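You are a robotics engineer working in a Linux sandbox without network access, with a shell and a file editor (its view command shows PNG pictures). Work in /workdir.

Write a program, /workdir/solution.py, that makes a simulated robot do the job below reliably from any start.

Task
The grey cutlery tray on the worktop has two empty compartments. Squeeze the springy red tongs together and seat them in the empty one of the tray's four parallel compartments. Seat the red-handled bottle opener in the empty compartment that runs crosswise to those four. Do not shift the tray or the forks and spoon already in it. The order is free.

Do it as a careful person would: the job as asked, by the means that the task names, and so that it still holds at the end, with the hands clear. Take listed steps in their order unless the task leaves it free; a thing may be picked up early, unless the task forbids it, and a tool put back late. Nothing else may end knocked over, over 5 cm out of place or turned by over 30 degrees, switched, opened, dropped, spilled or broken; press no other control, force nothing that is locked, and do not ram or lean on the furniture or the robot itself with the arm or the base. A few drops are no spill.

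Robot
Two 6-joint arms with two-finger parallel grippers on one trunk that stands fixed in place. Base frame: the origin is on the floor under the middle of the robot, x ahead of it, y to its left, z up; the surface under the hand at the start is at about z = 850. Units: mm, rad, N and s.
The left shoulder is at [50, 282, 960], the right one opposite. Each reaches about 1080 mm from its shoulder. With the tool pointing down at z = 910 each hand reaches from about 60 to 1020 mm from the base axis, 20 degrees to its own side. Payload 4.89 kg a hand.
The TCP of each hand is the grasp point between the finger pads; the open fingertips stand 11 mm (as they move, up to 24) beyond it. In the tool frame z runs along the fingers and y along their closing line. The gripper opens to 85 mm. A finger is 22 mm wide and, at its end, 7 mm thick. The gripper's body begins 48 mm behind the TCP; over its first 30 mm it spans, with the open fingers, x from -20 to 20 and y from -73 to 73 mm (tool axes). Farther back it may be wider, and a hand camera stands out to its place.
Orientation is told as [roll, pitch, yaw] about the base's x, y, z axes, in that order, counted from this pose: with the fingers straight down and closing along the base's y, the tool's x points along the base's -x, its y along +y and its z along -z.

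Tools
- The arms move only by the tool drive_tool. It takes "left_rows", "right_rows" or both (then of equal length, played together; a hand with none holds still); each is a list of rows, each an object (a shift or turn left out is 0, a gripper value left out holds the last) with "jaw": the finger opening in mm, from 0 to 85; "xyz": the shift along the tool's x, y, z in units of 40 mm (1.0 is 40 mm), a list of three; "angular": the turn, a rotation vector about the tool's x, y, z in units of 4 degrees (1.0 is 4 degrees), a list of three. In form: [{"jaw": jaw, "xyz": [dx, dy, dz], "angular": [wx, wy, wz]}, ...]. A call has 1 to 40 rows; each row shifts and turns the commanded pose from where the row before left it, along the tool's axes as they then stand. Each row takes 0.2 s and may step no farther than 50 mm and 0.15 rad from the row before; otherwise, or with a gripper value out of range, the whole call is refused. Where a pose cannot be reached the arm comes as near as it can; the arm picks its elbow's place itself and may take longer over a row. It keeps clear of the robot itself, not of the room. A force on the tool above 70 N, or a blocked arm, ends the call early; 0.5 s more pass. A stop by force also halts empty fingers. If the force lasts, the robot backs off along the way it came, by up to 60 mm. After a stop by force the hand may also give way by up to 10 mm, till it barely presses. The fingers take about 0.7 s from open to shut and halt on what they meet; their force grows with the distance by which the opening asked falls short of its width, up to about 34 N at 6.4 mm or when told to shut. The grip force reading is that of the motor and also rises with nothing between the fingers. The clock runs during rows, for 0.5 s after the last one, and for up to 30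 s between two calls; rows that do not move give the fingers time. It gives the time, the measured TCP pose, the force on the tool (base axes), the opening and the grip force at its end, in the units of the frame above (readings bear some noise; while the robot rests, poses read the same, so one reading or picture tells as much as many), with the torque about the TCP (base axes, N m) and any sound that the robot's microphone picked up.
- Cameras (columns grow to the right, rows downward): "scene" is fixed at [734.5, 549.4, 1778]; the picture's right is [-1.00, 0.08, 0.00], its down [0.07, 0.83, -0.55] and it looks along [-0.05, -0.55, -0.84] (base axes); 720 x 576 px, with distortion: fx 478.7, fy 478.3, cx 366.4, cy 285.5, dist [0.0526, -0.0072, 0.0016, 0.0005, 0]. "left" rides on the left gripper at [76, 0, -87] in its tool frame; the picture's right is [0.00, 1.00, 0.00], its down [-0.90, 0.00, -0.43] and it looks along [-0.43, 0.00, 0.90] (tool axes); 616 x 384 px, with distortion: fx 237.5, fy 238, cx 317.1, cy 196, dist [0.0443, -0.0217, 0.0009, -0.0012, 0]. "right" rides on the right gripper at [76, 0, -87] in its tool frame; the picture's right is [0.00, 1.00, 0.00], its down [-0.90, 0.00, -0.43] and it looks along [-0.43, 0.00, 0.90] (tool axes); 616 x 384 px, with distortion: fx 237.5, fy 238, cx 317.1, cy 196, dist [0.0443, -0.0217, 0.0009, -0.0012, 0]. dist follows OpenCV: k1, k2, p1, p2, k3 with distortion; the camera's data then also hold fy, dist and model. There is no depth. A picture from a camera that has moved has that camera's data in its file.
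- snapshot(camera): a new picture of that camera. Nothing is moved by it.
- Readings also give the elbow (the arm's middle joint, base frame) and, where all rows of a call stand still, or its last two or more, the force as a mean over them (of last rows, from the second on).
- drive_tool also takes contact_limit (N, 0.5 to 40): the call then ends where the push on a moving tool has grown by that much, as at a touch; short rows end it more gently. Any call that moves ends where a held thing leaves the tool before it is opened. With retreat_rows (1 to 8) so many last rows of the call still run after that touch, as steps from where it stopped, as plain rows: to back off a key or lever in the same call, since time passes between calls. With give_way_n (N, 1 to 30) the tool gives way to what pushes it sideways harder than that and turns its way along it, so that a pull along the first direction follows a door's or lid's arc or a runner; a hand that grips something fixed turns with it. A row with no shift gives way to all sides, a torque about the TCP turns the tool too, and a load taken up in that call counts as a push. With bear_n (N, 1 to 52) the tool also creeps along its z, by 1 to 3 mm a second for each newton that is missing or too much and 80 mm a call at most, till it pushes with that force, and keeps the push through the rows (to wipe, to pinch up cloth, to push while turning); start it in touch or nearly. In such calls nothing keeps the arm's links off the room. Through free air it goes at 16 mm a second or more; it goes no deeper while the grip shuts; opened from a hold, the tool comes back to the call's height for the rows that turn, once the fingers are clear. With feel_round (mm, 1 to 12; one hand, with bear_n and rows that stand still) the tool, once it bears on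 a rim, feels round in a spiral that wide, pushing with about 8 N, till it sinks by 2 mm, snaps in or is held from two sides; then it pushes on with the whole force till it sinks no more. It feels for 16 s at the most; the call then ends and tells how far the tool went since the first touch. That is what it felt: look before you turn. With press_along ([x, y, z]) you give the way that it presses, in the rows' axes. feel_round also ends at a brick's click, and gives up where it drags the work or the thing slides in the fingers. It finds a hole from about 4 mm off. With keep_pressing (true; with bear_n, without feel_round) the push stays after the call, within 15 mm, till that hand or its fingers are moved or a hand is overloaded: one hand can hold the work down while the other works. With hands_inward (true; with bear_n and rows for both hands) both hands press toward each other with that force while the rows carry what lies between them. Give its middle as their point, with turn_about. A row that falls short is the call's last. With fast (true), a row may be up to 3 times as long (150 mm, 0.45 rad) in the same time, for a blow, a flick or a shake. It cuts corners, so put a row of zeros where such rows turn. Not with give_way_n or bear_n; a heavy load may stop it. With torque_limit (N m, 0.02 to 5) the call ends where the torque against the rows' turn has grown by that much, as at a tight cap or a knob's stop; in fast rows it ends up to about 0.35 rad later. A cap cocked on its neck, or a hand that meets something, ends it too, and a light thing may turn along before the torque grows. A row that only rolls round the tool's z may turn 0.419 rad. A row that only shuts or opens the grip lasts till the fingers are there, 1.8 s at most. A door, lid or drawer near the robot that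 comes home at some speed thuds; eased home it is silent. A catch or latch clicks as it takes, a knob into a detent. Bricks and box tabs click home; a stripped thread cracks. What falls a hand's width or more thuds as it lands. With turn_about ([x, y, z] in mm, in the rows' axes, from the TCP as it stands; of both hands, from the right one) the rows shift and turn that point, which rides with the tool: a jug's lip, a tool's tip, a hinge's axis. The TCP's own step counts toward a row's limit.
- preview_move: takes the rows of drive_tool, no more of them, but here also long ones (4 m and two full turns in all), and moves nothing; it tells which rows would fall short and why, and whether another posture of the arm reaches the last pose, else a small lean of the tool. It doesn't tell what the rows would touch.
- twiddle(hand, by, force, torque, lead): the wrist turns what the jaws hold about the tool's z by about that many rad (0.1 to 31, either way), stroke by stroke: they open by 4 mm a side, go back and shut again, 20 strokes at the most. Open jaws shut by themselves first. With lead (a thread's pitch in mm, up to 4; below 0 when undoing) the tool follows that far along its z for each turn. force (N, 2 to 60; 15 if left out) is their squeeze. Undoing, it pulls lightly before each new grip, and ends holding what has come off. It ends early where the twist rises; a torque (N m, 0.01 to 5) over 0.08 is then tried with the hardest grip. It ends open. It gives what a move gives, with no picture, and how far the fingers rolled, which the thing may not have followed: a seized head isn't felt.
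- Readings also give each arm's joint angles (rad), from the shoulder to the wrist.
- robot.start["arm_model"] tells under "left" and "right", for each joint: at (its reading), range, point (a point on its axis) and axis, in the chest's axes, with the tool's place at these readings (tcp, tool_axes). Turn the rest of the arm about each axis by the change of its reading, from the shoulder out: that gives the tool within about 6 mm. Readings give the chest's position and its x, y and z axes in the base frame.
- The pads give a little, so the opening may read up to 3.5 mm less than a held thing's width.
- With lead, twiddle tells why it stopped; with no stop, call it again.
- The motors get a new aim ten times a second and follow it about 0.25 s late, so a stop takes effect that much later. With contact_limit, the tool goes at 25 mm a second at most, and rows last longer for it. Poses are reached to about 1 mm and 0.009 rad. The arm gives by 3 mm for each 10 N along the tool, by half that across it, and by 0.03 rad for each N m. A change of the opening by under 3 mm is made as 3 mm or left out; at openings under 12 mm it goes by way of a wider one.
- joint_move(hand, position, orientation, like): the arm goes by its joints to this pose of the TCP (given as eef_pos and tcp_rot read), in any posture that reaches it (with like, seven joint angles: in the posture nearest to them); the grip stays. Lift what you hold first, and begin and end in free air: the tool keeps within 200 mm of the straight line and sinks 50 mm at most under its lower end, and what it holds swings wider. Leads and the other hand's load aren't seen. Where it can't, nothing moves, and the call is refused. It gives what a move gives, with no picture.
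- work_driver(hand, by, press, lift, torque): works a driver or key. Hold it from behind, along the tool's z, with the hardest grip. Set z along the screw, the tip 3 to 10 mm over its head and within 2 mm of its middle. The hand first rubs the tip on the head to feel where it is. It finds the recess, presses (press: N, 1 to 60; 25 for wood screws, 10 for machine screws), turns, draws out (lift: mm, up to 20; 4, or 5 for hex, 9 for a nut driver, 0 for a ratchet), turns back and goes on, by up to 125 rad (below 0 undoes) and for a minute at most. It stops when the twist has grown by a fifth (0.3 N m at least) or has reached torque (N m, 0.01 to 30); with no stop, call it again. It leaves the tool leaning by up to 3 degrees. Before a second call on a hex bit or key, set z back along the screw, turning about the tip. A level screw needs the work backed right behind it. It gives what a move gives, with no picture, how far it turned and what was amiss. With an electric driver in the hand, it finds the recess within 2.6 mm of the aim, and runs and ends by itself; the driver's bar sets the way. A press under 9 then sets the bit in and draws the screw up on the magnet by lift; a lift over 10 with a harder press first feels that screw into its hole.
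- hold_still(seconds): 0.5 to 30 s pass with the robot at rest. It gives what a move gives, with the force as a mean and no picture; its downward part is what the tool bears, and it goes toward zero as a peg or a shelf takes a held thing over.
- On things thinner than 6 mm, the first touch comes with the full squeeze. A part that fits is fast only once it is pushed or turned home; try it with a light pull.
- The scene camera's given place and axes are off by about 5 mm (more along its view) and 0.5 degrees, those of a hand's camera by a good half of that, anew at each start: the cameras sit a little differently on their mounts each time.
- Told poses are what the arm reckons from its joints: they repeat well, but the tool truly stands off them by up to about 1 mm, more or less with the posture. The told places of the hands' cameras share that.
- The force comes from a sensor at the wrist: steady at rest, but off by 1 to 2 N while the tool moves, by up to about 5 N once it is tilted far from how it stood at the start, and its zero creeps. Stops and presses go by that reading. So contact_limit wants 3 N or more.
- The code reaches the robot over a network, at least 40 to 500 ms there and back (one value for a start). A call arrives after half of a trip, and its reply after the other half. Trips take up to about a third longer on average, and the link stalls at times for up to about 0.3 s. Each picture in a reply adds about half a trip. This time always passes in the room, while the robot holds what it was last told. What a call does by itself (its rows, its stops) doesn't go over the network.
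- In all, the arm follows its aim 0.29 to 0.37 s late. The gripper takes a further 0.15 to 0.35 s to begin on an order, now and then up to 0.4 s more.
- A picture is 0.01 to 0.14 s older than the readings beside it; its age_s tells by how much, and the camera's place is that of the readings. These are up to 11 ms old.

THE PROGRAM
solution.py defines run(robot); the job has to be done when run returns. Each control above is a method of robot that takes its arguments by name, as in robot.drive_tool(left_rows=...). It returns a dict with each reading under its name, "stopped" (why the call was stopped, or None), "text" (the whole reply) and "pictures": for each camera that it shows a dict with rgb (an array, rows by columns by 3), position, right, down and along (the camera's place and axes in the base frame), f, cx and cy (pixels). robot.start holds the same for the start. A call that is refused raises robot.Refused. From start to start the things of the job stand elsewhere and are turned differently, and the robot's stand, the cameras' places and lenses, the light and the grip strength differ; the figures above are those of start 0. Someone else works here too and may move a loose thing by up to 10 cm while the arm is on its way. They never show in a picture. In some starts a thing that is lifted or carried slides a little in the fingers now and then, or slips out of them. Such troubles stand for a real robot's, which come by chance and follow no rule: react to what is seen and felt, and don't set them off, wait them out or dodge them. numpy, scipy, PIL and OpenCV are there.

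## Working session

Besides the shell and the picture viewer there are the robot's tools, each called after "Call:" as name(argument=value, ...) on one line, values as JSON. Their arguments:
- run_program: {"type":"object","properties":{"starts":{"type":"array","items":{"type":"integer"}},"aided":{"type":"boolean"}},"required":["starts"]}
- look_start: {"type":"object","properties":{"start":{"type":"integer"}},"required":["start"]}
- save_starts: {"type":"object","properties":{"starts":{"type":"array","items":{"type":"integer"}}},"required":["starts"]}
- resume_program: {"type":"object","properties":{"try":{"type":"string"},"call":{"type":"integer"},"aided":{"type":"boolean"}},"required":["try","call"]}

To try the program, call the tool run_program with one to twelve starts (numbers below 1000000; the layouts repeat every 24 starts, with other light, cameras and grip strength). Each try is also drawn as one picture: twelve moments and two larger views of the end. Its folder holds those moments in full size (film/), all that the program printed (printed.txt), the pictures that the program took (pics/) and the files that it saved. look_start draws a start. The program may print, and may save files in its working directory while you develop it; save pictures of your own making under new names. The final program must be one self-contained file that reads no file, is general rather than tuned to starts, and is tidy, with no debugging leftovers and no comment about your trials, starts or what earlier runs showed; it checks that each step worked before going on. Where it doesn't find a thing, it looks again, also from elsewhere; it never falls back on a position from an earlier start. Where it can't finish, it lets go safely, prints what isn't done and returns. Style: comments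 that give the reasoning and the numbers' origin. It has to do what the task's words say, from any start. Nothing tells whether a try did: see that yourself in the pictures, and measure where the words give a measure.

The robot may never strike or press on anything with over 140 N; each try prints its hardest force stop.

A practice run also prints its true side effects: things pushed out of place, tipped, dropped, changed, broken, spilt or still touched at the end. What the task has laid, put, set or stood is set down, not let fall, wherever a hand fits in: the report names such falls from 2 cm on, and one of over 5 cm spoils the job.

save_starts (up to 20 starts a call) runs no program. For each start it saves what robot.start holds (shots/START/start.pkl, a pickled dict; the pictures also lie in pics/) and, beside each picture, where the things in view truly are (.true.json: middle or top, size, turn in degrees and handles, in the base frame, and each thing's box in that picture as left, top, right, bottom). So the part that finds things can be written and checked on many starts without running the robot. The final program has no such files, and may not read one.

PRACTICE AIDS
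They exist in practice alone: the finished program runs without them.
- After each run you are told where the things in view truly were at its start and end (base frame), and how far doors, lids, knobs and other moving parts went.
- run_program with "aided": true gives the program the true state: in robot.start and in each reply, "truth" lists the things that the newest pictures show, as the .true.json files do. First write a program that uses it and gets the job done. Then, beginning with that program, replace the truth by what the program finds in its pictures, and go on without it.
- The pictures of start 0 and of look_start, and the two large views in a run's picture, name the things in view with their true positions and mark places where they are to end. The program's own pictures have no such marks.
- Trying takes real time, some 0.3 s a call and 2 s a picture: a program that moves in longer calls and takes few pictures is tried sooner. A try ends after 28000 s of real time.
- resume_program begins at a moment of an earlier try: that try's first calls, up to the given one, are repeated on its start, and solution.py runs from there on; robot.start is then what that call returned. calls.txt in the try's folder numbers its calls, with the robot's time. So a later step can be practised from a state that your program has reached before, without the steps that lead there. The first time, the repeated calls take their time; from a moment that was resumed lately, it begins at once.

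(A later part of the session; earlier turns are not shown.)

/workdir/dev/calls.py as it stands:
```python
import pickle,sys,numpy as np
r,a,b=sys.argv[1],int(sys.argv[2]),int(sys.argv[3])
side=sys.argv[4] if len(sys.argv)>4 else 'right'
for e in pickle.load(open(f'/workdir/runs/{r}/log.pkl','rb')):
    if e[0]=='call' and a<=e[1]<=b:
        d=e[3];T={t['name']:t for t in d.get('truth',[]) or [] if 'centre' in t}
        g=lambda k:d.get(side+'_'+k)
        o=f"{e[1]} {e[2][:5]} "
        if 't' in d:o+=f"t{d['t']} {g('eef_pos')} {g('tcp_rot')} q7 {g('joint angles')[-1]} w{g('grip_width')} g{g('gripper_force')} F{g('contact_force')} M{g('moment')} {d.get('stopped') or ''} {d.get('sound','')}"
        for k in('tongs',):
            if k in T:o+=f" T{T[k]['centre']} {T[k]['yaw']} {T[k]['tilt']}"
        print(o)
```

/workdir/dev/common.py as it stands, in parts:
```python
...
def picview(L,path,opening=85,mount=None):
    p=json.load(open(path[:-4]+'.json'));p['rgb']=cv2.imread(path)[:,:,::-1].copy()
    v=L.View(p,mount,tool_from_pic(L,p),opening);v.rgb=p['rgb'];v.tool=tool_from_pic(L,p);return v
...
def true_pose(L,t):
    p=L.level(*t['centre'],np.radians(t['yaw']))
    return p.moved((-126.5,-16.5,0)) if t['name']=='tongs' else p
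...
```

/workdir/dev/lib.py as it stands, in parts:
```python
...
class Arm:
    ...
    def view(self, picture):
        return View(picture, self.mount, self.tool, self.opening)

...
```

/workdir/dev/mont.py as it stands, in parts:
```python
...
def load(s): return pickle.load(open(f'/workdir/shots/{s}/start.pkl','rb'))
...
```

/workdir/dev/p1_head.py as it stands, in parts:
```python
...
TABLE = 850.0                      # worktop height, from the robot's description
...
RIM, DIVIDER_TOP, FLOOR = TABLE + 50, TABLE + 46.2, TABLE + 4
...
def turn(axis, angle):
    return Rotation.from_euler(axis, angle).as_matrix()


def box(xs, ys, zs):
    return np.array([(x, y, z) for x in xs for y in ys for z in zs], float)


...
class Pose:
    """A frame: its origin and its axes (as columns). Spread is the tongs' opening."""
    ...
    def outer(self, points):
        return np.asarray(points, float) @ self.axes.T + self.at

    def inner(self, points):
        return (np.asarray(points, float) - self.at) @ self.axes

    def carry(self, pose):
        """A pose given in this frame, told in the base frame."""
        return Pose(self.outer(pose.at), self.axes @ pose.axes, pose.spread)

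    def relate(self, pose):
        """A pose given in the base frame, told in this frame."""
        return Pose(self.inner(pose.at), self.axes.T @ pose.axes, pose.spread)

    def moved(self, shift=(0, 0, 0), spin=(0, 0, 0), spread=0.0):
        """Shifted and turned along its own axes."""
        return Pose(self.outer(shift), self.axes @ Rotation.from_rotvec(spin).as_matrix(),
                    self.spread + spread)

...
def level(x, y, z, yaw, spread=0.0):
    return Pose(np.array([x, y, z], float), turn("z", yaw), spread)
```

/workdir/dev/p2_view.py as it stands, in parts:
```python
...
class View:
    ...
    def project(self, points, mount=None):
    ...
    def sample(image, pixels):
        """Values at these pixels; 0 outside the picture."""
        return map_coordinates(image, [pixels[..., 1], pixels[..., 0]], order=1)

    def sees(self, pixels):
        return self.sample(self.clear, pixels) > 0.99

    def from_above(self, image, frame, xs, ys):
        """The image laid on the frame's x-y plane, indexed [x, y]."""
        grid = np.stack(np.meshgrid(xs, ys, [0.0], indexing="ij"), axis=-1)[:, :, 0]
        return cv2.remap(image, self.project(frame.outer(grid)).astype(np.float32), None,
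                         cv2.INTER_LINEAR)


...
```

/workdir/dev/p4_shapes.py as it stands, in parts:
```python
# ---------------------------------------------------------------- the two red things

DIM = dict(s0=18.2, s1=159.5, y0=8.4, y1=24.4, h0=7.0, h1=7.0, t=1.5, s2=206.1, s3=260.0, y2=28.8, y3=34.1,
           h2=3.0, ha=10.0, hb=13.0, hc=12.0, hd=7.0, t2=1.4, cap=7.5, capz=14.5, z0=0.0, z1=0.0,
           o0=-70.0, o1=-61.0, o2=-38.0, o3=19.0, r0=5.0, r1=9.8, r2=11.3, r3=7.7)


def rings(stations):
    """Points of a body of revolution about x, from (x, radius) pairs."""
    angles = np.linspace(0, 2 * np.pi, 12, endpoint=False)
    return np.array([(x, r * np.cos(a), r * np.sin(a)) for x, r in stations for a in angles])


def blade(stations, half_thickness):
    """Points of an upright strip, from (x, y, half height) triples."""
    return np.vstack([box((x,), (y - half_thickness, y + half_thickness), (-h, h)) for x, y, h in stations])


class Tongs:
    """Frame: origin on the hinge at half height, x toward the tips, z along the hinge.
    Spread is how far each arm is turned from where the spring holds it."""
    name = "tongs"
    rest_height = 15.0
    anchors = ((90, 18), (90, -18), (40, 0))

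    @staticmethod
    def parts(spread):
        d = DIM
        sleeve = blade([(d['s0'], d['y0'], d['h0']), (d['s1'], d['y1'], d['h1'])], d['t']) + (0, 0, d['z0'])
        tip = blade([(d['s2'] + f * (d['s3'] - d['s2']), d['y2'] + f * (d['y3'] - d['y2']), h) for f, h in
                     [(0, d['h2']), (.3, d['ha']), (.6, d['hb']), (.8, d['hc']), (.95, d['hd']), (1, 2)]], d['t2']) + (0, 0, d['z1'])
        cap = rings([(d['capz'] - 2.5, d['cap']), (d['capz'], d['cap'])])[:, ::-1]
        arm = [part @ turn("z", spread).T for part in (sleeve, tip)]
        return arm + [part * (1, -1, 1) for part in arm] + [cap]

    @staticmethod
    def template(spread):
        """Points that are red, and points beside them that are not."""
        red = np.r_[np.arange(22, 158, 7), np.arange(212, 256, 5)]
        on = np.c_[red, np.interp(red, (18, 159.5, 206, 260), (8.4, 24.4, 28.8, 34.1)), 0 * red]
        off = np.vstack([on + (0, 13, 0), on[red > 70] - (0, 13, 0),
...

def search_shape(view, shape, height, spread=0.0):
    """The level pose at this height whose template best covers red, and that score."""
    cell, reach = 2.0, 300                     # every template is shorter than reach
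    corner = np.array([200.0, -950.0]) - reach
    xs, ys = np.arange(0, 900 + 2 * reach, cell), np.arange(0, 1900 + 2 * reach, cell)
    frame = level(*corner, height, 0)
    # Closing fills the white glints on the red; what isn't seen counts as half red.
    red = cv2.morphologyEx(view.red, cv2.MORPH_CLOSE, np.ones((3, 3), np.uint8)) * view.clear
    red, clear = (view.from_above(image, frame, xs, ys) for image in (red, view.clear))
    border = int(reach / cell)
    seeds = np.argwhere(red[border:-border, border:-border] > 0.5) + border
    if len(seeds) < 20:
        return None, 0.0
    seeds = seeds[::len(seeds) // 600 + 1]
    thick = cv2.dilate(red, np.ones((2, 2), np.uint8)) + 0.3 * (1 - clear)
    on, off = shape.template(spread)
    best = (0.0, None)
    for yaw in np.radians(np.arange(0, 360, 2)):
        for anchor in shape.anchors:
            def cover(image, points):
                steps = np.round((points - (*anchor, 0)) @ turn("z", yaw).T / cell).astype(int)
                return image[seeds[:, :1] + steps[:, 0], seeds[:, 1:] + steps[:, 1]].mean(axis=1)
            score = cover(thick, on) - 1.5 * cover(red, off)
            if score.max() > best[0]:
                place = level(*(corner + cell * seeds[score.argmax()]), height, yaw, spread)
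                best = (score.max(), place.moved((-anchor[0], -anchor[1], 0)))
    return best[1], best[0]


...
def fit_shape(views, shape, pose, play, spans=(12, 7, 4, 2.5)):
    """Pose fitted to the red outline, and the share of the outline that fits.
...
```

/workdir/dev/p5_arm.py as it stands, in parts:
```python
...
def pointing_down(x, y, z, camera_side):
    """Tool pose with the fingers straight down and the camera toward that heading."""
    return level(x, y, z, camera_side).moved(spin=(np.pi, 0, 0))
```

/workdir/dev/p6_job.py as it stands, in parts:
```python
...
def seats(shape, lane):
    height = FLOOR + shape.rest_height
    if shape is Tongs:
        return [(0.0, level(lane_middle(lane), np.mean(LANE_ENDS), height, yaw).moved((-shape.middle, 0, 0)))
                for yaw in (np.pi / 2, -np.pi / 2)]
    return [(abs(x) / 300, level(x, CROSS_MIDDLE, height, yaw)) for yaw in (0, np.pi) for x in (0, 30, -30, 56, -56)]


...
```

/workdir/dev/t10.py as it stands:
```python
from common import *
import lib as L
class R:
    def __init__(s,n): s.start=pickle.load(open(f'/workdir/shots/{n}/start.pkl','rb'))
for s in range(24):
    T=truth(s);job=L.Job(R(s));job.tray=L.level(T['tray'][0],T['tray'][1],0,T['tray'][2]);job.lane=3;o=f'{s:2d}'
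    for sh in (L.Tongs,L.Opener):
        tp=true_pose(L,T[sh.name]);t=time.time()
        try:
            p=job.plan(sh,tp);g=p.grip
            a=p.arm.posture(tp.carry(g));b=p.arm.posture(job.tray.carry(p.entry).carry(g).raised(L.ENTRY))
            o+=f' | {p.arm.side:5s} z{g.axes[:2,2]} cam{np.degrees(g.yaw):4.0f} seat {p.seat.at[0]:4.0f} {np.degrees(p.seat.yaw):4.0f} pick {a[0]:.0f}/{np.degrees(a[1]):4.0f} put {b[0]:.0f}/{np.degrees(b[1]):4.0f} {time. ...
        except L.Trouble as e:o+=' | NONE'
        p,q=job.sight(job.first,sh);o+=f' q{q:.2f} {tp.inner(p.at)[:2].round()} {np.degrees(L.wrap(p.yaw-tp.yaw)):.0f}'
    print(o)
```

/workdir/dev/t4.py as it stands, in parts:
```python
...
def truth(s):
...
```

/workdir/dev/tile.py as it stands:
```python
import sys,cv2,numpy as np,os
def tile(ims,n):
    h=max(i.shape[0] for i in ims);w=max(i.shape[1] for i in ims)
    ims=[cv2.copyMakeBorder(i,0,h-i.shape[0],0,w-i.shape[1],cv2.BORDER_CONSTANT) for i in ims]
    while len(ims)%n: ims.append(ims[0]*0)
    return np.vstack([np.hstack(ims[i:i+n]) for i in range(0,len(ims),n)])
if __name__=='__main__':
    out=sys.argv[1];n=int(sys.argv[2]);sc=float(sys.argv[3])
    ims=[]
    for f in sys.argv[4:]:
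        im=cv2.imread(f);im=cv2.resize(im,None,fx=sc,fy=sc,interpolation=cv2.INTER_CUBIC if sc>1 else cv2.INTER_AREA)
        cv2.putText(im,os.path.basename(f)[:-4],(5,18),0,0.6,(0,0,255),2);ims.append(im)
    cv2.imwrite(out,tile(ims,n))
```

```bash
cd /workdir/dev; cat > p4b_relief.py <<'E'
# ---------------------------------------------------------------- what stands in the way

class Relief:
    """Heights around a place, from views of it taken from three sides.

    A level plane is swept up through the views; each detail of one view lies at
    the height where the others show the same. That finds rims and edges, even a
    glass's, and they are what a hand meets on its way down.
    """
    CELL = 2.0
    SPAN = np.arange(-300, 301, CELL)

    def __init__(self, views, around):
        self.frame = level(*around[:2], TABLE, 0)
        self.points = np.vstack([self._sweep(views[k], views[:k] + views[k + 1:]) for k in range(len(views))])
        self.tops = np.zeros((len(self.SPAN),) * 2, np.float32)
        np.maximum.at(self.tops, tuple(self._cells(self.points).T), self.points[:, 2])

    def _cells(self, points):
        return np.clip(np.round((points[:, :2] - self.SPAN[0]) / self.CELL), 0, len(self.SPAN) - 1).astype(int)

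    def _sweep(self, view, others):
        def flat(view):
            light = np.log(view.luma + 10)
            detail = view.from_above(light - cv2.GaussianBlur(light, (0, 0), 3), self.frame, self.SPAN, self.SPAN)
            return detail, view.from_above(view.clear, self.frame, self.SPAN, self.SPAN), self.frame.inner(view.eye())

        def mean(image):
            return cv2.blur(image, (7, 7))

        detail, clear, eye = flat(view)
        others = [flat(other) for other in others]
        power = mean(detail ** 2)
        heights, scores = np.arange(0, 121, 3.0), []
        for height in heights:
            worst = np.where(mean(clear) > 0.99, 1.0, -1.0)
            for other_detail, other_clear, other_eye in others:
                # Where a ray through this plane lands on the worktop for the other eye.
                near, far = 1 - height / eye[2], 1 - height / other_eye[2]
                shift = (eye * (1 - near) - other_eye * (1 - far) + self.SPAN[0] * (near - far)) / far / self.CELL
                warp = np.array([[near / far, 0, shift[1]], [0, near / far, shift[0]]])
                seen, there = (cv2.warpAffine(image, warp, detail.shape, flags=cv2.INTER_LINEAR | cv2.WARP_INVERSE_MAP)
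                               for image in (other_detail, other_clear))
                likeness = 2 * mean(detail * seen) / (power + mean(seen ** 2) + 0.02 ** 2)
                worst = np.minimum(worst, np.where(mean(there) > 0.99, likeness, -1))
            scores.append(worst)
        scores = np.array(scores)
        best = heights[scores.argmax(axis=0)]
        sure = (scores.max(axis=0) > 0.6) & (detail ** 2 > power)
        sure &= scores.max(axis=0) > np.where(np.abs(heights[:, None, None] - best) > 12, scores, -1).max(axis=0) + 0.1
        cells = np.argwhere(sure)
        ground = np.c_[self.SPAN[cells], np.zeros(len(cells))]
        return ground + (eye - ground) * (best[sure] / eye[2])[:, None]
E
cat > t11.py <<'E'
from common import *
import sys,glob,importlib
src=''.join(open(f).read() for f in ['p1_head.py','p2_view.py','p3_tray.py','p4_shapes.py','p4b_relief.py'])
open('lib2.py','w').write(src)
import lib2 as L
def sets(run):
    log=pickle.load(open(f'/workdir/runs/{run}/log.pkl','rb'))
    pics=sorted(glob.glob(f'/workdir/runs/{run}/pics/*.png'))[3:]
    snaps=[e[1] for e in log if e[0]=='call' and e[2]=='snapshot']
    P=dict(zip(snaps,pics));cur=[]
    for e in log:
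        if e[0]=='note' and e[2]=='stereo':
            cur.append(picview(L,P[e[1]],85,e[3]['mount']))
        if e[0]=='note' and e[2]=='hover':
            yield cur,e[3];cur=[]
if __name__=='__main__':
  ims=[]
  for run in sys.argv[1:]:
    for views,n in sets(run):
        pose=L.Pose(*n['pose']);c=pose.outer((100,0,0) if n['shape']=='tongs' else (-20,0,0))
        t=time.time();r=L.Relief(views,c);print(run,len(r.points),time.time()-t)
        im=cv2.applyColorMap(np.clip(r.tops*2.1,0,255).astype(np.uint8),cv2.COLORMAP_JET);im[r.tops==0]=0
        for k in ('tumbler','cereal bowl'):
            if k in n['truth']:
                q=(np.array(n['truth'][k]['centre'])[:2]-c[:2]+300)/2
                cv2.circle(im,(int(q[1]),int(q[0])),2,(255,255,255),-1)
        ims.append(cv2.resize(im[40:-40,40:-40],None,fx=2,fy=2,interpolation=cv2.INTER_NEAREST))
  cv2.imwrite('m0.png',tile(ims,4))
E
python3 t11.py 013_start7 013_start4 013_start6 013_start9 013_start10 014_start12 014_start13
```

```text
013_start7 1709 0.689441442489624
013_start7 3508 0.6660797595977783
013_start4 3460 0.5574977397918701
013_start4 3435 0.6214132308959961
013_start6 6916 0.6115572452545166
013_start9 1744 0.8055825233459473
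013_start9 6338 0.671992301940918
013_start10 2162 0.6218936443328857
013_start10 3527 0.6802825927734375
014_start12 2641 0.6177692413330078
014_start13 7432 0.6909916400909424
```

View /workdir/dev/m0.png

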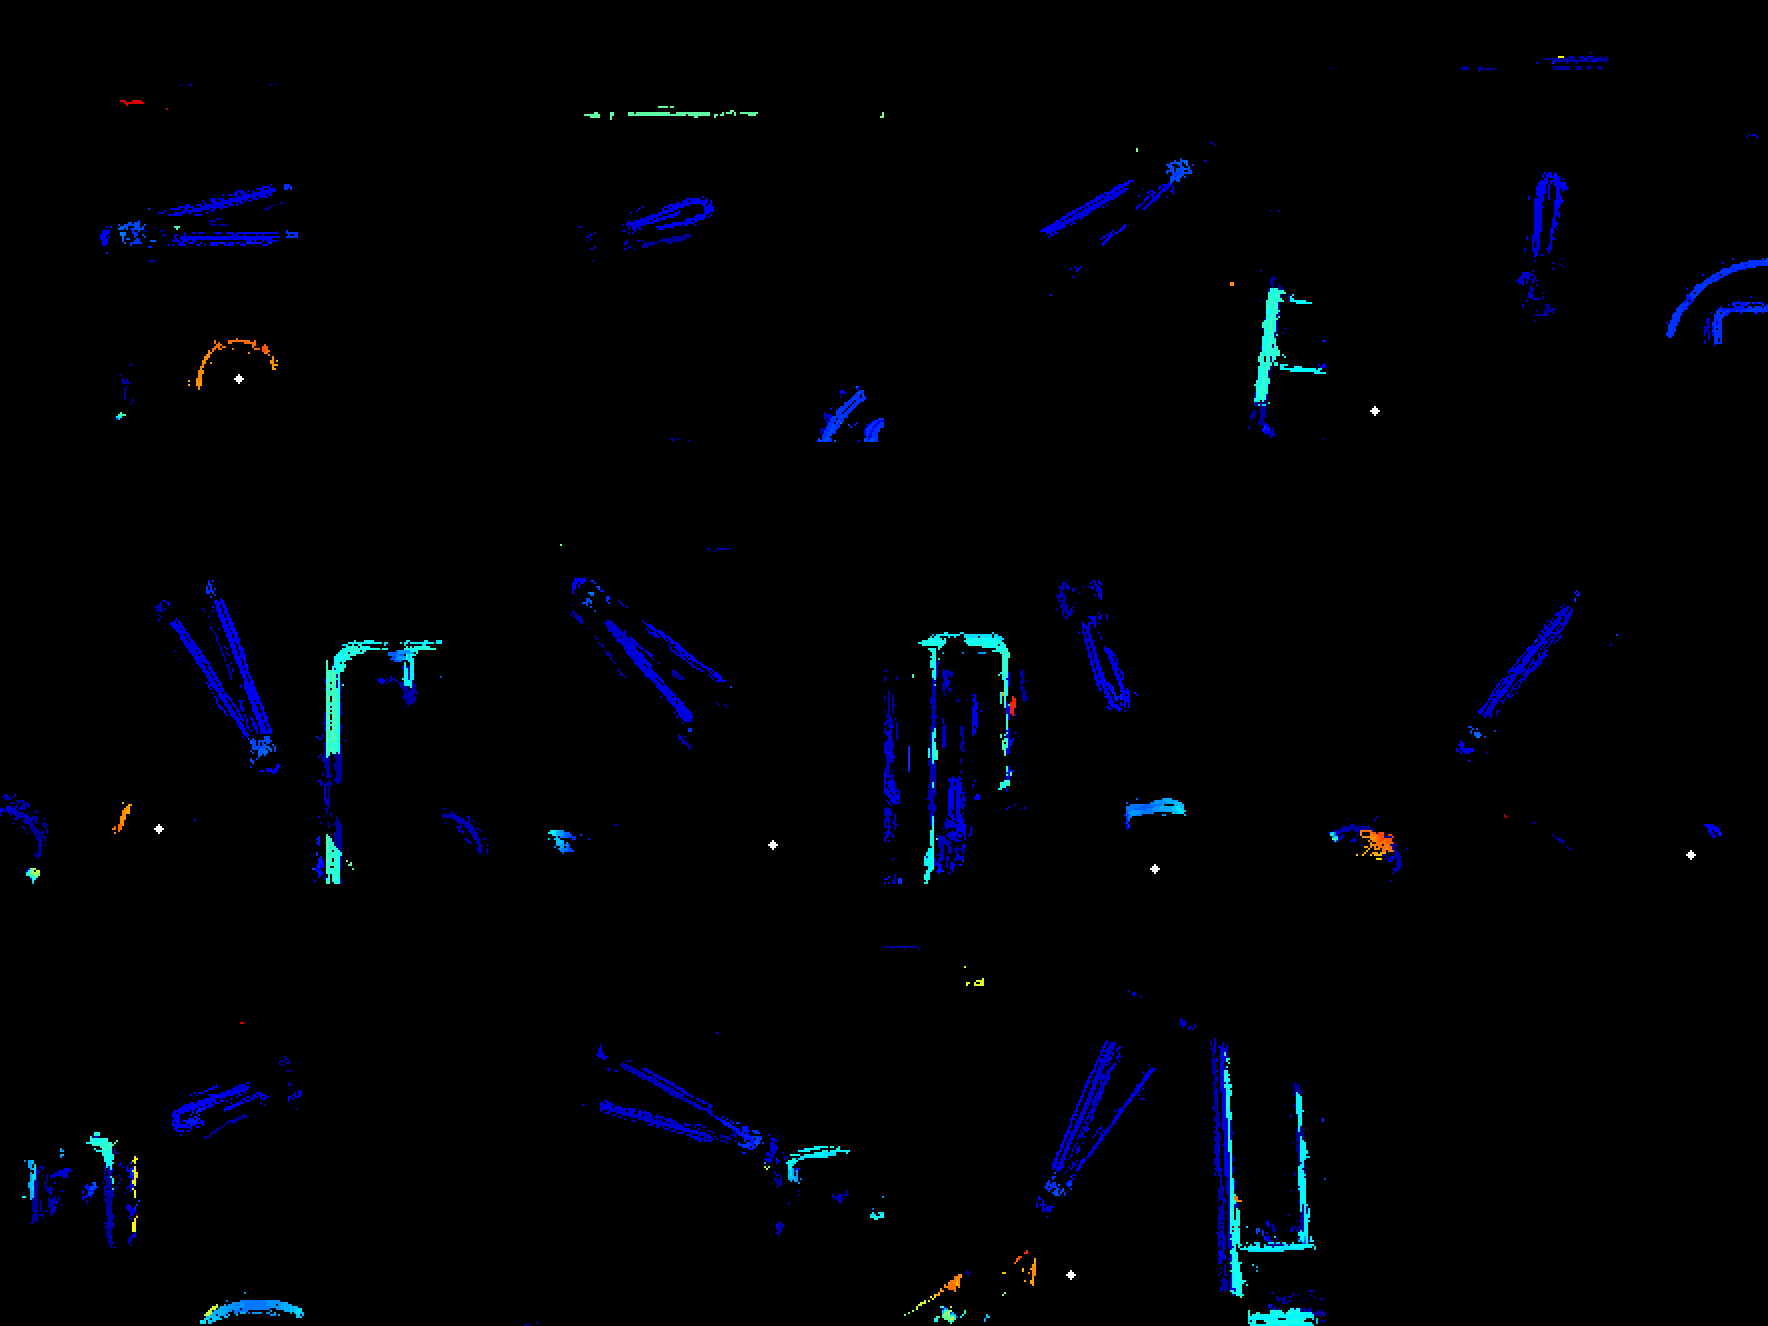

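```bash
cd /workdir/dev; python3 - <<'E'
from common import *
import lib as L,glob,os
for run in sorted(glob.glob('/workdir/runs/01[234]_*')):
    s=int(run.split('start')[1]);T=truth(s%24)
    log=pickle.load(open(run+'/log.pkl','rb'))
    o=os.path.basename(run)
    for name in('tongs','bottle opener'):
        ns=[e[3] for e in log if e[0]=='note' and e[2] in('near','low') and e[3]['shape']==name]
        if not ns: continue
        t=ns[-1]['truth'][name];p=true_pose(L,t);p0=true_pose(L,T[name])
        d=np.linalg.norm(np.array(t['centre'])-T[name]['centre'])
        if d>5:
            k='tumbler' if name=='tongs' else 'cereal bowl'
            o+=f" | {name} moved {d:.0f} {(np.array(t['centre'])-T[name]['centre'])[:2]} {t['yaw']-T[name]['yaw']} {k} at {p.inner(T[k]['centre'])[:2].round()} calls {[e[1] for e in log if e[0]=='note' and e[2] in ('near','low') and e[3]['shape']==name]}"
    print(o)
E
cat ../runs/012_start0/notes.txt | cut -c1-200; cat ../runs/014_start5/printed.txt; cat ../runs/014_start11/notes.txt | tail -22| cut -c1-200
```

```text
012_start0 | tongs moved 54 [44. 32.] 14.0 tumbler at [ 89. -78.] calls [12, 19, 25, 31, 37, 43, 49]
012_start1 | tongs moved 66 [-56.  35.] 1.0 tumbler at [ 196. -159.] calls [12, 19, 21]
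012_start2 | tongs moved 95 [ 21. -93.] 326.0 tumbler at [-64. -10.] calls [14, 21, 23]
012_start3
013_start10
013_start11
013_start4
013_start5
013_start6
013_start7
013_start8
013_start9
014_start11
014_start12
014_start13
014_start29
014_start35
014_start5
7 t18 survey r [773.6 -32.0] 79.12 m[1.1 0.8 -1.8][0.177 -0.031 0.005] share=0.98
7 t18 clutter r clutter=[0.140 0.101 0.167 0.010]
7 t18 first l [684.4 -509.5 865.0][0.0 0.0 111.8]s-0.002 T[622.0, -396.0, 865.0] 111.0 0 quality=1.99
10 t31 hover r [682.7 -508.4 865.0][0.0 0.0 111.6]s0.001 T[622.0, -396.0, 865.0] 111.0 0 quality=1.99
12 t34 near r [751.1 -479.8 865.0][0.0 0.0 137.3]s0.001 T[666.0, -364.0, 865.0] 125.0 0 share=0.27
15 t37 hover r [751.5 -457.9 865.0][0.0 0.0 125.3]s-0.001 T[666.0, -364.0, 865.0] 125.0 0 quality=1.93
17 t39 hover r [751.2 -458.7 865.0][0.0 0.0 125.2]s0.001 T[666.0, -364.0, 865.0] 125.0 0 quality=2.00
19 t42 near r [751.4 -458.0 865.0][0.0 0.0 125.3]s0.001 T[666.0, -364.0, 865.0] 125.0 0 share=0.97
23 t48 hover r [751.1 -458.7 865.0][0.0 0.0 125.3]s0.001 T[666.0, -364.0, 865.0] 125.0 0 quality=2.00
25 t50 near r [751.1 -457.9 865.0][0.0 0.0 125.3]s0.001 T[666.0, -364.0, 865.0] 125.0 0 share=0.97
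29 t56 hover r [751.1 -458.5 865.0][0.0 0.0 125.2]s0.001 T[666.0, -364.0, 865.0] 125.0 0 quality=2.00
31 t58 near r [751.1 -457.9 865.0][0.0 0.0 125.3]s0.001 T[666.0, -364.0, 865.0] 125.0 0 share=0.97
35 t63 hover r [751.5 -458.7 865.0][0.0 0.0 125.3]s0.001 T[666.0, -364.0, 865.0] 125.0 0 quality=2.00
37 t65 near r [751.3 -458.1 865.0][0.0 0.0 125.3]s0.001 T[666.0, -364.0, 865.0] 125.0 0 share=0.97
41 t71 hover r [751.3 -458.5 865.0][0.0 0.0 125.2]s0.001 T[666.0, -364.0, 865.0] 125.0 0 quality=2.00
43 t73 near r [751.0 -458.1 865.0][0.0 0.0 125.3]s0.001 T[666.0, -364.0, 865.0] 125.0 0 share=0.97
47 t78 hover r [751.4 -458.6 865.0][0.0 0.0 125.2]s0.001 T[666.0, -364.0, 865.0] 125.0 0 quality=2.00
49 t81 near r [751.1 -457.8 865.0][0.0 0.0 125.3]s0.001 T[666.0, -364.0, 865.0] 125.0 0 share=0.96
53 t83 trouble l T[666.0, -364.0, 865.0] 125.0 0
S 122 g 45.3
t37[6.1 -18.4 0.0]w11.9 STOP 23 stopped in row 8 (right hand): the held thing left the tool; the commanded pose is now the measured one
Traceback (most recent call last):
  File "solution.py", line 907, in run
    _run(Spy(robot))
    ~~~~^^^^^^^^^^^^
  File "solution.py", line 933, in _run
    arm.rise(1080); rel()
    ~~~~~~~~^^^^^^
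  File "solution.py", line 587, in rise
    self.move(self.aim.raised(height - self.aim.at[2]))
    ~~~~~~~~~^^^^^^^^^^^^^^^^^^^^^^^^^^^^^^^^^^^^^^^^^^
  File "solution.py", line 583, in move
    raise Trouble(f"the {self.side} arm was stopped: {stopped}")
<run_path>.Trouble: the right arm was stopped: stopped in row 8 (right hand): the held thing left the tool; the commanded pose is now the measured one
3 t11 stereo r
5 t14 stereo r
7 t17 stereo r
7 t17 hover r [552.7 -300.2 865.0][-0.0 -0.0 -95.8]s0.001 T[556.0, -429.0, 865.0] -96.0 0 quality=1.90
11 t24 near r [553.1 -298.1 865.0][-0.0 -0.0 -95.8]s0.001 T[556.0, -429.0, 865.0] -96.0 0 share=0.90
13 t28 low r [552.8 -301.1 865.0][-0.0 -0.0 -95.8]s0.001 T[556.0, -429.0, 865.0] -96.0 0 share=0.94
15 t36 shut r w12.7 g30.4 F[-0.3 0.6 3.6] M[-0.050 0.030 0.020]
```

```bash
cd /workdir/dev; python3 calls.py 012_start0 19 22 | cut -c1-330; python3 t10.py | cut -c1-220; P=../runs/013_start7/pics; python3 tile.py m0.png 3 1 $P/066_left.png $P/071_left.png $P/076_left.png; ls ../runs/013_start11/pics | grep png | tr '\n' ' '; grep held ../runs/013_start11/notes.txt | cut -c1-200
```

```text
19 snaps  T[666.0, -364.0, 865.0] 125.0 0
20 drive t44.1 [698.0, -382.7, 913.0] [0.005, 0.298, -0.956] q7 0.703 w72.4 g0.6 F[0.6, 0.4, 0.2] M[-0.06, 0.1, 0.04] stopped in row 7 (right hand): the force on the tool changed by as much as was asked; the commanded pose now lies on the row's line, as far along as the tool got  T[666.0, -364.0, 865.0] 125.0 0
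21 drive t46.5 [698.2, -382.7, 989.2] [0.0, 0.302, -0.958] q7 0.705 w70.4 g0.1 F[0.3, 0.0, -0.7] M[0.01, 0.08, 0.03]   T[666.0, -364.0, 865.0] 125.0 0
22 drive t47.9 [697.1, -382.6, 1009.7] [0.0, 0.302, -0.958] q7 0.705 w70.4 g0.1 F[0.5, 0.1, -0.2] M[-0.01, 0.11, 0.03]   T[666.0, -364.0, 865.0] 125.0 0
 0 | right z[ 0.3 -0. ] cam   0 seat  102  -90 pick 535/ -49 put 738/ 151 0.0s q1.97 [-7.  9.] 1 | left  z[ 0. -0.] cam   0 seat    0  180 pick 481/  73 put 636/ 103 0.1s q2.00 [-2.  2.] -2
 1 | right z[ 0.3 -0. ] cam   0 seat  102  -90 pick 459/ 178 put 599/ 153 0.0s q1.96 [-0. 16.] -0 | left  z[ 0. -0.] cam   0 seat    0  180 pick 424/  79 put 528/ 120 0.1s q2.00 [-4.  4.] -1
 2 | right z[ 0.3 -0. ] cam   0 seat  102  -90 pick 444/  23 put 677/  -6 0.0s q0.88 [-33.  -2.] -0 | left  z[0. 0.] cam 180 seat    0    0 pick 358/  -2 put 771/ -69 0.1s q2.00 [-2. -4.] -2
 3 | right z[ 0.3 -0. ] cam   0 seat  102  -90 pick 275/ 175 put 596/ 161 0.0s q1.96 [1. 2.] 1 | left  z[ 0. -0.] cam   0 seat    0  180 pick 311/  86 put 509/ 132 0.1s q2.00 [-2.  1.] -0
 4 | right z[ 0.3 -0. ] cam   0 seat  102  -90 pick 352/ 130 put 737/  65 0.0s q1.99 [10. -9.] 0 | left  z[ 0. -0.] cam   0 seat    0  180 pick 475/ 152 put 624/   8 0.1s q2.00 [ 5. -2.] -2
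 5 | right z[ 0.3 -0. ] cam   0 seat  102  -90 pick 390/  95 put 569/ 149 0.0s q1.98 [28. -3.] -0 | left  z[ 0. -0.] cam   0 seat    0  180 pick 413/  41 put 499/ 120 0.1s q2.00 [-54.  -4.] -180
 6 | right z[ 0.3 -0. ] cam   0 seat  102  -90 pick 494/  25 put 703/  -2 0.0s q2.00 [2. 1.] 0 | left  z[ 0.15 -0.  ] cam   0 seat  -30    0 pick 425/  77 put 803/ 108 0.1s q1.96 [-5. -1.] -1
 7 | right z[ 0.3 -0. ] cam   0 seat  102  -90 pick 425/ -64 put 703/  -4 0.0s q2.00 [-4.  5.] -0 | left  z[ 0. -0.] cam   0 seat  -30    0 pick 313/  91 put 798/ 109 0.1s q2.00 [1. 6.] -0
 8 | right z[ 0.3 -0. ] cam   0 seat  102  -90 pick 384/  89 put 698/ 155 0.0s q1.98 [-2.  1.] -1 | left  z[ 0. -0.] cam   0 seat    0    0 pick 416/-106 put 705/ -50 0.2s q2.00 [-1.  2.] 0
 9 | right z[ 0.3 -0. ] cam   0 seat  102  -90 pick 287/-107 put 698/ -10 0.0s q2.00 [-3.  4.] -0 | left  z[ 0. -0.] cam   0 seat    0    0 pick 383/  22 put 748/ 107 0.2s q2.00 [0. 1.] -0
10 | right z[ 0.3 -0. ] cam   0 seat  102  -90 pick 515/ -14 put 748/  -1 0.0s q1.99 [-3.  6.] -0 | right z[ 0.15 -0.  ] cam   0 seat    0  180 pick 665/-106 put 806/-101 0.2s q1.97 [-4. -1.] 1
11 | right z[ 0.3 -0. ] cam   0 seat  102  -90 pick 412/  88 put 559/ 152 0.0s q2.00 [-1.  1.] 1 | left  z[ 0. -0.] cam   0 seat    0  180 pick 364/ 141 put 544/ 143 0.1s q2.00 [-2. -2.] -4
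12 | right z[ 0.3 -0. ] cam   0 seat  102  -90 pick 356/  73 put 691/  83 0.0s q1.91 [ 4. -4.] 0 | left  z[ 0. -0.] cam   0 seat    0  180 pick 395/ 149 put 609/  30 0.2s q2.00 [-6.  1.] -2
13 | right z[ 0.3 -0. ] cam   0 seat  102  -90 pick 478/ -18 put 584/  -0 0.0s q1.97 [6. 4.] 0 | left  z[ 0. -0.] cam   0 seat    0  180 pick 426/-170 put 764/ -58 0.2s q2.00 [4. 2.] -2
14 | right z[ 0.3 -0. ] cam   0 seat  102   90 pick 464/  93 put 591/ 152 0.0s q2.00 [-13.   1.] -0 | left  z[ 0.3 -0. ] cam   0 seat    0    0 pick 493/  -8 put 804/ 101 0.1s q1.99 [-47. -23.] -177
15 | right z[ 0.3 -0. ] cam   0 seat  102  -90 pick 487/  72 put 720/  -5 0.0s q2.00 [3. 2.] 0 | left  z[ 0. -0.] cam   0 seat  -30    0 pick 436/ -18 put 800/ 108 0.1s q2.00 [-5.  1.] 1
16 | right z[ 0.3 -0. ] cam   0 seat  102   90 pick 386/ 176 put 524/ 155 0.0s q1.95 [ 9. 10.] -0 | left  z[ 0. -0.] cam   0 seat  -30    0 pick 475/ -10 put 800/ 108 0.2s q2.00 [2. 5.] 1
17 | right z[ 0.3 -0. ] cam   0 seat  102   90 pick 372/ 116 put 591/ 152 0.0s q2.00 [-6. -4.] 1 | left  z[ 0.3 -0. ] cam   0 seat    0    0 pick 341/  96 put 804/ 101 0.1s q2.00 [-1.  3.] -1
18 | right z[ 0.3 -0. ] cam   0 seat  102  -90 pick 299/ -83 put 703/  -2 0.0s q1.89 [3. 7.] 0 | left  z[0.15 0.  ] cam 180 seat  -30    0 pick 352/  21 put 803/ -72 0.2s q2.00 [-1.  2.] -2
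19 | right z[ 0.3 -0. ] cam   0 seat  102  -90 pick 415/ -92 put 718/ 169 0.0s q1.99 [-13.   9.] -0 | left  z[ 0. -0.] cam   0 seat    0  180 pick 371/ 115 put 642/ 125 0.2s q2.00 [-3. -2.] 0
20 | right z[ 0.3 -0. ] cam   0 seat  102  -90 pick 422/ -51 put 624/  -4 0.0s q1.98 [-0. -2.] 0 | left  z[ 0. -0.] cam   0 seat    0    0 pick 489/  79 put 721/ 116 0.1s q2.00 [-1. -0.] -1
21 | right z[ 0.3 -0. ] cam   0 seat  102   90 pick 443/ -50 put 764/ -42 0.0s q1.97 [3. 4.] -1 | left  z[ 0. -0.] cam   0 seat    0    0 pick 284/-102 put 458/ -60 0.1s q1.93 [-2. -2.] 1
22 | right z[ 0.3 -0. ] cam   0 seat  102  -90 pick 445/ 101 put 612/ 125 0.0s q1.99 [0. 2.] 0 | left  z[ 0. -0.] cam   0 seat    0  180 pick 467/  84 put 536/  85 0.1s q1.99 [4. 3.] 3
23 | right z[ 0.3 -0. ] cam   0 seat  102   90 pick 388/ -53 put 754/ -29 0.0s q1.98 [ -3. -10.] -0 | left  z[ 0. -0.] cam   0 seat    0    0 pick 266/-131 put 447/ -59 0.2s q1.93 [3. 1.] -2
000_left.png 000_right.png 000_scene.png 004_right.png 007_right.png 010_right.png 013_right.png 015_right.png 018_right.png 023_right.png 026_right.png 028_right.png 031_right.png 038_right.png 041_right.png 045_left.png 046_right.png 047_scene.png 21 t50 held r [550.8 -299.7 865.1][-1.1 -1.1 -95.9]s-0.132 T[537.0, -427.0, 865.0] -103.0 0 share=0.87 off=[1.3 -1.4 0.1][0.0 -1.4 -0.1]s-0.132
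23 t53 held r [550.7 -299.8 972.3][-1.3 -0.5 -96.0]s-0.132 T[537.0, -427.0, 972.0] -103.0 0 share=0.90 off=[1.1 -1.1 0.4][-0.5 -1.2 -0.1]s-0.132
28 t77 held r [509.6 35.7 971.9][-0.4 -0.4 22.8]s-0.135 T[623.0, 80.0, 958.0] 15.0 13 share=0.75 off=[0.196 0.181 0.148][-0.360 -0.111 0.139]s-0.135
30 t80 held r [468.3 18.1 923.4][-1.2 3.8 22.7]s-0.131 T[587.0, 65.0, 914.0] 15.0 7 share=0.89 off=[-4.4 0.3 -0.7][-0.5 3.8 -0.1]s-0.131
```

View /workdir/dev/m0.png

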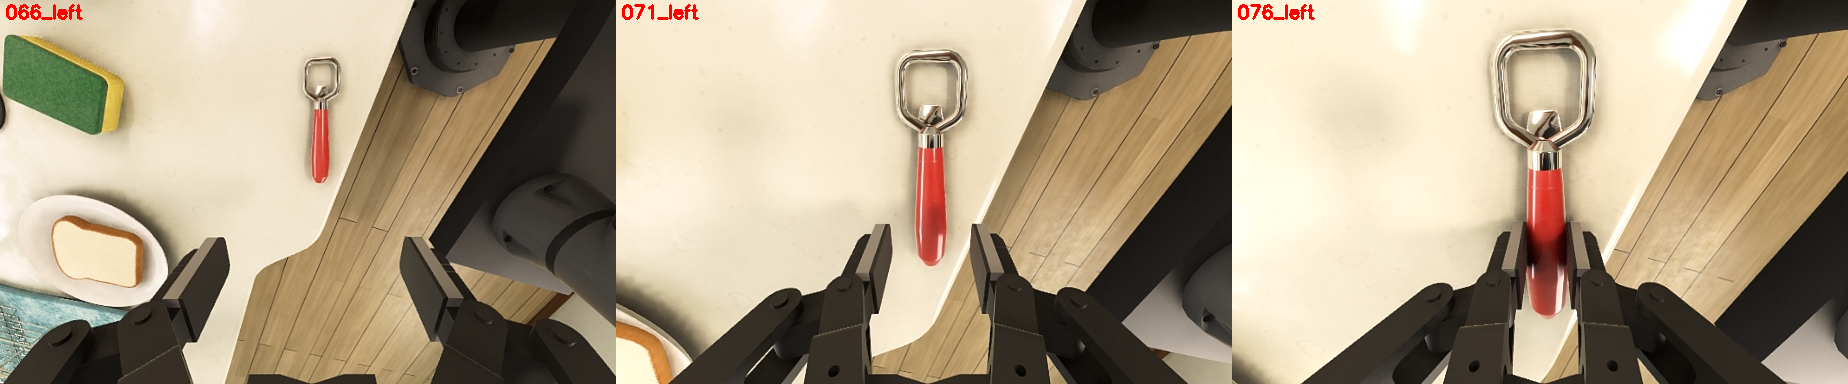

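```bash
cd /workdir/dev; python3 - <<'E'
from t4 import *
o=[]
for s in range(24):
    T=truth(s);tr=T['tray']
    o.append([T['tumbler']['centre'][0]-tr[0],T['tumbler']['centre'][1]-tr[1],T['tongs']['centre'][0]-tr[0],T['tongs']['centre'][1]-tr[1],T['bottle opener']['centre'][0]-tr[0],T['bottle opener']['centre'][1]-tr[1],tr[0],tr[1]])
o=np.array(o);print(o.min(0).round(),o.max(0).round(),o.mean(0).round())
E
cp p4_shapes.py old_p4.py; cp p6_job.py old_p6.py; cp p5_arm.py old_p5.py; cp p9_dev.py old_p9.py
python3 - <<'E'
s=open('/workdir/dev/p4_shapes.py').read()
a=s.index('def search_shape')
head='''# ---------------------------------------------------------------- the two red things

def rings(stations):
    """Points of a body of revolution about x, from (x, radius) pairs."""
    angles = np.linspace(0, 2 * np.pi, 12, endpoint=False)
    return np.array([(x, r * np.cos(a), r * np.sin(a)) for x, r in stations for a in angles])


class Tongs:
    """Frame: origin on the hinge at half height, x toward the tips, z along the hinge.
    Spread is how far each arm is turned from where the spring holds it.
    The measures are the tongs' own, taken from close pictures."""
    name = "tongs"
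    rest_height = 15.0                         # the hinge pin is 30 long
    ends, middle = (-10.0, 262.0), 126.0
    held_spread, seated_spread = -0.131, -0.033    # tips together; tips on a compartment's walls
    anchors = ((90, 18), (90, -18), (40, 0))   # red for sure, so a search can start there
    SLEEVE, PADDLE = (18.2, 159.5), (206.1, 260.0)     # the red stretches of an arm

    @classmethod
    def half_width(cls, x, spread=0.0):
        """From the middle to an arm's outer face; the arms are 3 thick."""
        return np.interp(x, cls.SLEEVE + cls.PADDLE, (9.9, 25.9, 30.3, 35.6)) + spread * x

    @classmethod
    def on_arms(cls, xs, spread, aside=0.0):
        ys = cls.half_width(xs, spread) - 1.5 + aside
        return np.vstack([np.c_[xs, side * ys, 0 * xs] for side in (1, -1)])

    @classmethod
    def parts(cls, spread):
        """Convex pieces that are red: two sleeves, two paddles, the cap on the hinge."""
        sleeve = [(x, 7) for x in cls.SLEEVE]
        paddle = list(zip((206.1, 222, 238, 249, 257, 260), (3, 10, 13, 12, 7, 2)))
        arm = [np.vstack([box((x,), cls.half_width(x) - np.array([0, 3]), (-h, h)) for x, h in stations])
               @ turn("z", spread).T for stations in (sleeve, paddle)]
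        cap = rings([(12, 7.5), (14.5, 7.5)])[:, ::-1]
        return arm + [part * (1, -1, 1) for part in arm] + [cap]

    @classmethod
    def template(cls, spread):
        """Points that are red, and points beside them that are not."""
        red = np.r_[np.arange(22, 158, 7), np.arange(212, 256, 5)]
        steel = np.r_[np.arange(172, 200, 4), 270, 276]
        return cls.on_arms(red, spread), np.vstack([
            cls.on_arms(red, spread, 13), cls.on_arms(red[red > 70], spread, -13), cls.on_arms(steel, spread)])

    @classmethod
    def stripes(cls):
        """Points along the squeezed arms, and which of them are red."""
        points = cls.on_arms(np.arange(20.0, 280), cls.held_spread)
        return points, np.digitize(points[:, 0], cls.SLEEVE + cls.PADDLE) % 2 == 1


class Opener:
    """Frame: origin in its middle, x toward the steel loop, z across the loop's plane.
    The measures are the opener's own, taken from close pictures."""
    name = "bottle opener"
    rest_height = 11.5
    ends, middle = (-70.0, 70.0), 0.0
    held_spread = seated_spread = 0.0
    anchors = ((-25, 0), (-50, 0))
    HANDLE = ((-70, 5.0), (-61, 9.8), (-38, 11.3), (19, 7.7))

    @staticmethod
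    def half_width(x, spread=0.0):
        return np.where(np.asarray(x) < 25, 11.3, 21.0)    # the handle; the loop

    @classmethod
    def parts(cls, spread):
        return [rings(cls.HANDLE)]

    @staticmethod
    def template(spread):
        along = np.arange(-62, 16, 6)
        return box(along, (-5.5, 0, 5.5), (0,)), np.vstack([
            box(along, (-18, 18), (0,)), box((-84, -78, 27, 33), (-8, -4, 0, 4, 8), (0,))])

    @staticmethod
    def stripes():
        points = box(np.arange(-90.0, 40), (0,), (0,))
        return points, np.digitize(points[:, 0], (-70, 19)) == 1


'''
body=s[a:].replace('''def search_shape(view, shape, height, spread=0.0):''','''def search_shape(view, shape, height):''').replace('on, off = shape.template(spread)','on, off = shape.template(0.0)').replace('height, yaw, spread)','height, yaw)')
tail='''
def steel_glints(views, pose):
    """Contrast where the opener's loop would lie."""
    loop = box(np.arange(30, 70, 2), np.arange(-20, 21, 2), (0,))
    contrast = [0.0]
    for view in views:
        pixels = view.project(pose.outer(loop))
        if view.sees(pixels).all():
            contrast.append(np.log(view.sample(view.luma, pixels) + 10).std())
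    return max(contrast)


def sight(views, shape, expected):
    """The thing's pose from several views, however it lies, and the share that fits."""
    guesses = [expected] if expected else []
    for view in views:
        for ground in (TABLE, RIM - 10):       # on the worktop, or sagging across the tray
            pose, score = search_shape(view, shape, ground + shape.rest_height)
            if score > 0.3:
                guesses.append(pose)
    springy = shape is Tongs
    play = (10, 10, 20, 0.2 * springy, 0.2, 0.1, 0.02 * springy)
    pose, share = max((fit_shape(views, shape, guess, play) for guess in guesses),
                      key=lambda fit: fit[1], default=(None, 0.0))
    if pose and shape is Opener:
        # The handle looks much the same from either end; the loop tells them apart.
        reverse = pose.moved((-51, 0, 0), (0, 0, np.pi))
        if steel_glints(views, reverse) > steel_glints(views, pose):
            pose, share = fit_shape(views, shape, reverse, play)
    if pose and abs(pose.outer(box(shape.ends, (0,), (0,)))[:, 2] - TABLE - shape.rest_height).max() < 9:
        flat = level(*pose.at[:2], TABLE + shape.rest_height, pose.yaw)
        return max(fit_shape(views, shape, flat, (10, 10, 0, 0, 0, 0.1, 0)), (pose, share - 0.1), key=lambda fit: fit[1])
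    return pose, share


def fit_held(view, shape, taken, along):
    """The pose of a thing that was taken at x = along, and the share that fits.

    Between flat pads it can only slide and tip. That moves the ends of its red
    stretches in the picture, so these are matched first.
    """
    points, is_red = shape.stripes()
    red = cv2.dilate(view.red, np.ones((1, 7), np.uint8)) > 0.5
    best = (np.inf, taken)
    for slide in range(-12, 13, 2):
        for tip in np.radians(np.arange(-12, 46, 2)):
            pose = taken.moved((along + slide, 0, 0), (0, tip, 0)).moved((-along, 0, 0))
            pixels = view.project(pose.outer(points))
            seen = view.sees(pixels)
            columns, rows = np.round(pixels[seen]).astype(int).T
            # Among poses that look alike, the least moved is the likeliest.
            wrong = (np.sum(red[rows, columns] != is_red[seen]) + 1) / (seen.sum() + 1)
            wrong += abs(slide) / 1500 + abs(tip) / 20
            if wrong < best[0]:
                best = (wrong, pose)
    pivoted = fit_shape([view], shape, best[1], (5, 1.5, 2, 0.01, 0.015, 0.02, 0.003), (7, 4, 2.5))
    return pivoted


'''
open('/workdir/dev/p4_shapes.py','w').write(head+body+tail)
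E
cat > t12.py <<'E'
from common import *
import sys,glob
open('lib2.py','w').write(''.join(open(f).read() for f in ['p1_head.py','p2_view.py','p3_tray.py','p4_shapes.py','p5_arm.py']))
import lib2 as L
from dataclasses import replace
def notes(run):
    log=pickle.load(open(f'/workdir/runs/{run}/log.pkl','rb'))
    pics=sorted(glob.glob(f'/workdir/runs/{run}/pics/*.png'))[3:]
    P=dict(zip([e[1] for e in log if e[0]=='call' and e[2]=='snapshot'],pics))
    for e in log:
        if e[0]=='note' and e[1] in P: yield e[2],e[3],P[e[1]]
if __name__=='__main__':
  for run in sys.argv[1:]:
    for tag,n,path in notes(run):
        if tag!='held':continue
        sh,al,dep,pitch=(L.Tongs,98,18,.3) if n['shape']=='tongs' else (L.Opener,-20,16.5,0)
        v=picview(L,path,n['opening'],n['mount'])
        g=L.pointing_down(al,0,0,0).moved(spin=(0,pitch,0)).moved((0,0,-dep))
        taken=L.Pose(*n['tool']).carry(g.relate(L.level(0,0,0,0,sh.held_spread)))
        t=time.time();p,share=L.fit_held(v,sh,taken,al)
        off=taken.relate(p);tr=n['truth'][n['shape']]
        print(run,path[-13:],f"share {share:.2f} slide {al-p.inner(taken.outer((al,0,0)))[0]:.1f} sink {p.inner(taken.outer((al,0,0)))[2]:.1f} droop {np.degrees(-np.arcsin(off.axes[2,0])):.1f} true {tr['tilt']} {time.time()-t:.2f}s")
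E
python3 t12.py 013_start11 013_start5 013_start7 013_start4; cat ../runs/014_start11/printed.txt | cut -c1-1200; ls ../runs/014_start11/pics | grep png | tr '\n' ' '
```

```text
[ -10. -357. -249. -460. -268.  233.  519.  -92.] [ 151. -259.   88. -215.   27.  519.  775.   49.] [  55. -314. -118. -342. -131.  363.  664.  -28.]
013_start11 028_right.png share 0.86 slide 7.9 sink 1.9 droop 1.7 true 0 0.14s
013_start11 031_right.png share 0.85 slide 7.4 sink 2.0 droop 1.8 true 0 0.14s
013_start11 038_right.png share 0.81 slide 0.3 sink -1.1 droop 17.4 true 13 0.13s
013_start11 041_right.png share 0.88 slide -5.7 sink -2.0 droop 7.3 true 7 0.15s
013_start5 034_right.png share 0.81 slide 7.4 sink 0.8 droop 3.6 true 0 0.15s
013_start5 036_right.png share 0.84 slide 0.4 sink -4.0 droop -0.4 true 0 0.11s
013_start5 045_right.png share 0.84 slide -2.2 sink -5.9 droop 20.2 true 23 0.14s
013_start5 048_right.png share 0.78 slide 7.4 sink -0.3 droop 7.7 true 6 0.12s
013_start7 027_right.png share 0.92 slide -1.8 sink -0.6 droop -0.1 true 0 0.14s
013_start7 029_right.png share 0.78 slide 4.2 sink -0.2 droop -2.0 true 0 0.12s
013_start7 035_right.png share 0.80 slide -5.5 sink 0.1 droop 2.0 true 0 0.13s
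013_start7 037_right.png share 0.90 slide -1.2 sink 0.4 droop -5.8 true 0 0.13s
013_start7 /076_left.png share 0.67 slide -2.3 sink 4.2 droop 0.1 true 1 0.10s
013_start7 /078_left.png share 0.78 slide -1.8 sink 2.0 droop -0.2 true 1 0.10s
013_start7 /083_left.png share 0.79 slide -1.7 sink 2.2 droop 0.5 true 1 0.09s
013_start7 /085_left.png share 0.74 slide -1.4 sink 1.9 droop -1.0 true 1 0.09s
013_start4 027_right.png share 0.89 slide -0.2 sink -3.9 droop -0.2 true 0 0.15s
013_start4 030_right.png share 0.90 slide -0.0 sink -3.4 droop -0.3 true 0 0.14s
013_start4 035_right.png share 0.93 slide -0.8 sink -4.1 droop -0.5 true 0 0.12s
013_start4 037_right.png share 0.89 slide 3.7 sink -0.2 droop 1.5 true 0 0.12s
013_start4 /077_left.png share 0.87 slide -2.3 sink 3.3 droop 0.6 true 1 0.10s
013_start4 /079_left.png share 0.82 slide -2.5 sink 4.6 droop 1.6 true 1 0.10s
013_start4 /085_left.png share 0.85 slide -3.0 sink 3.0 droop 0.2 true 1 0.09s
013_start4 /087_left.png share 0.75 slide -2.4 sink 2.0 droop -1.5 true 1 0.09s
S 98 g 30.4
t36[37.5 -17.9 0.0]w12.7 t39[36.2 -21.9 4.0]w12.7 dF -1.7 dM 0.06468300662642942 t54[35.3 -24.0 6.0]w12.7 t62[33.9 -26.9 8.0]w12.7 t65[31.6 -31.0 12.0]w12.7 t68[29.2 -34.2 16.0]w12.7 end 101.2
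000_left.png 000_right.png 000_scene.png 004_right.png 007_right.png 009_right.png 014_right.png 017_right.png 021_right.png 023_right.png 032_right.png 038_right.png 040_right.png 043_right.png 
```

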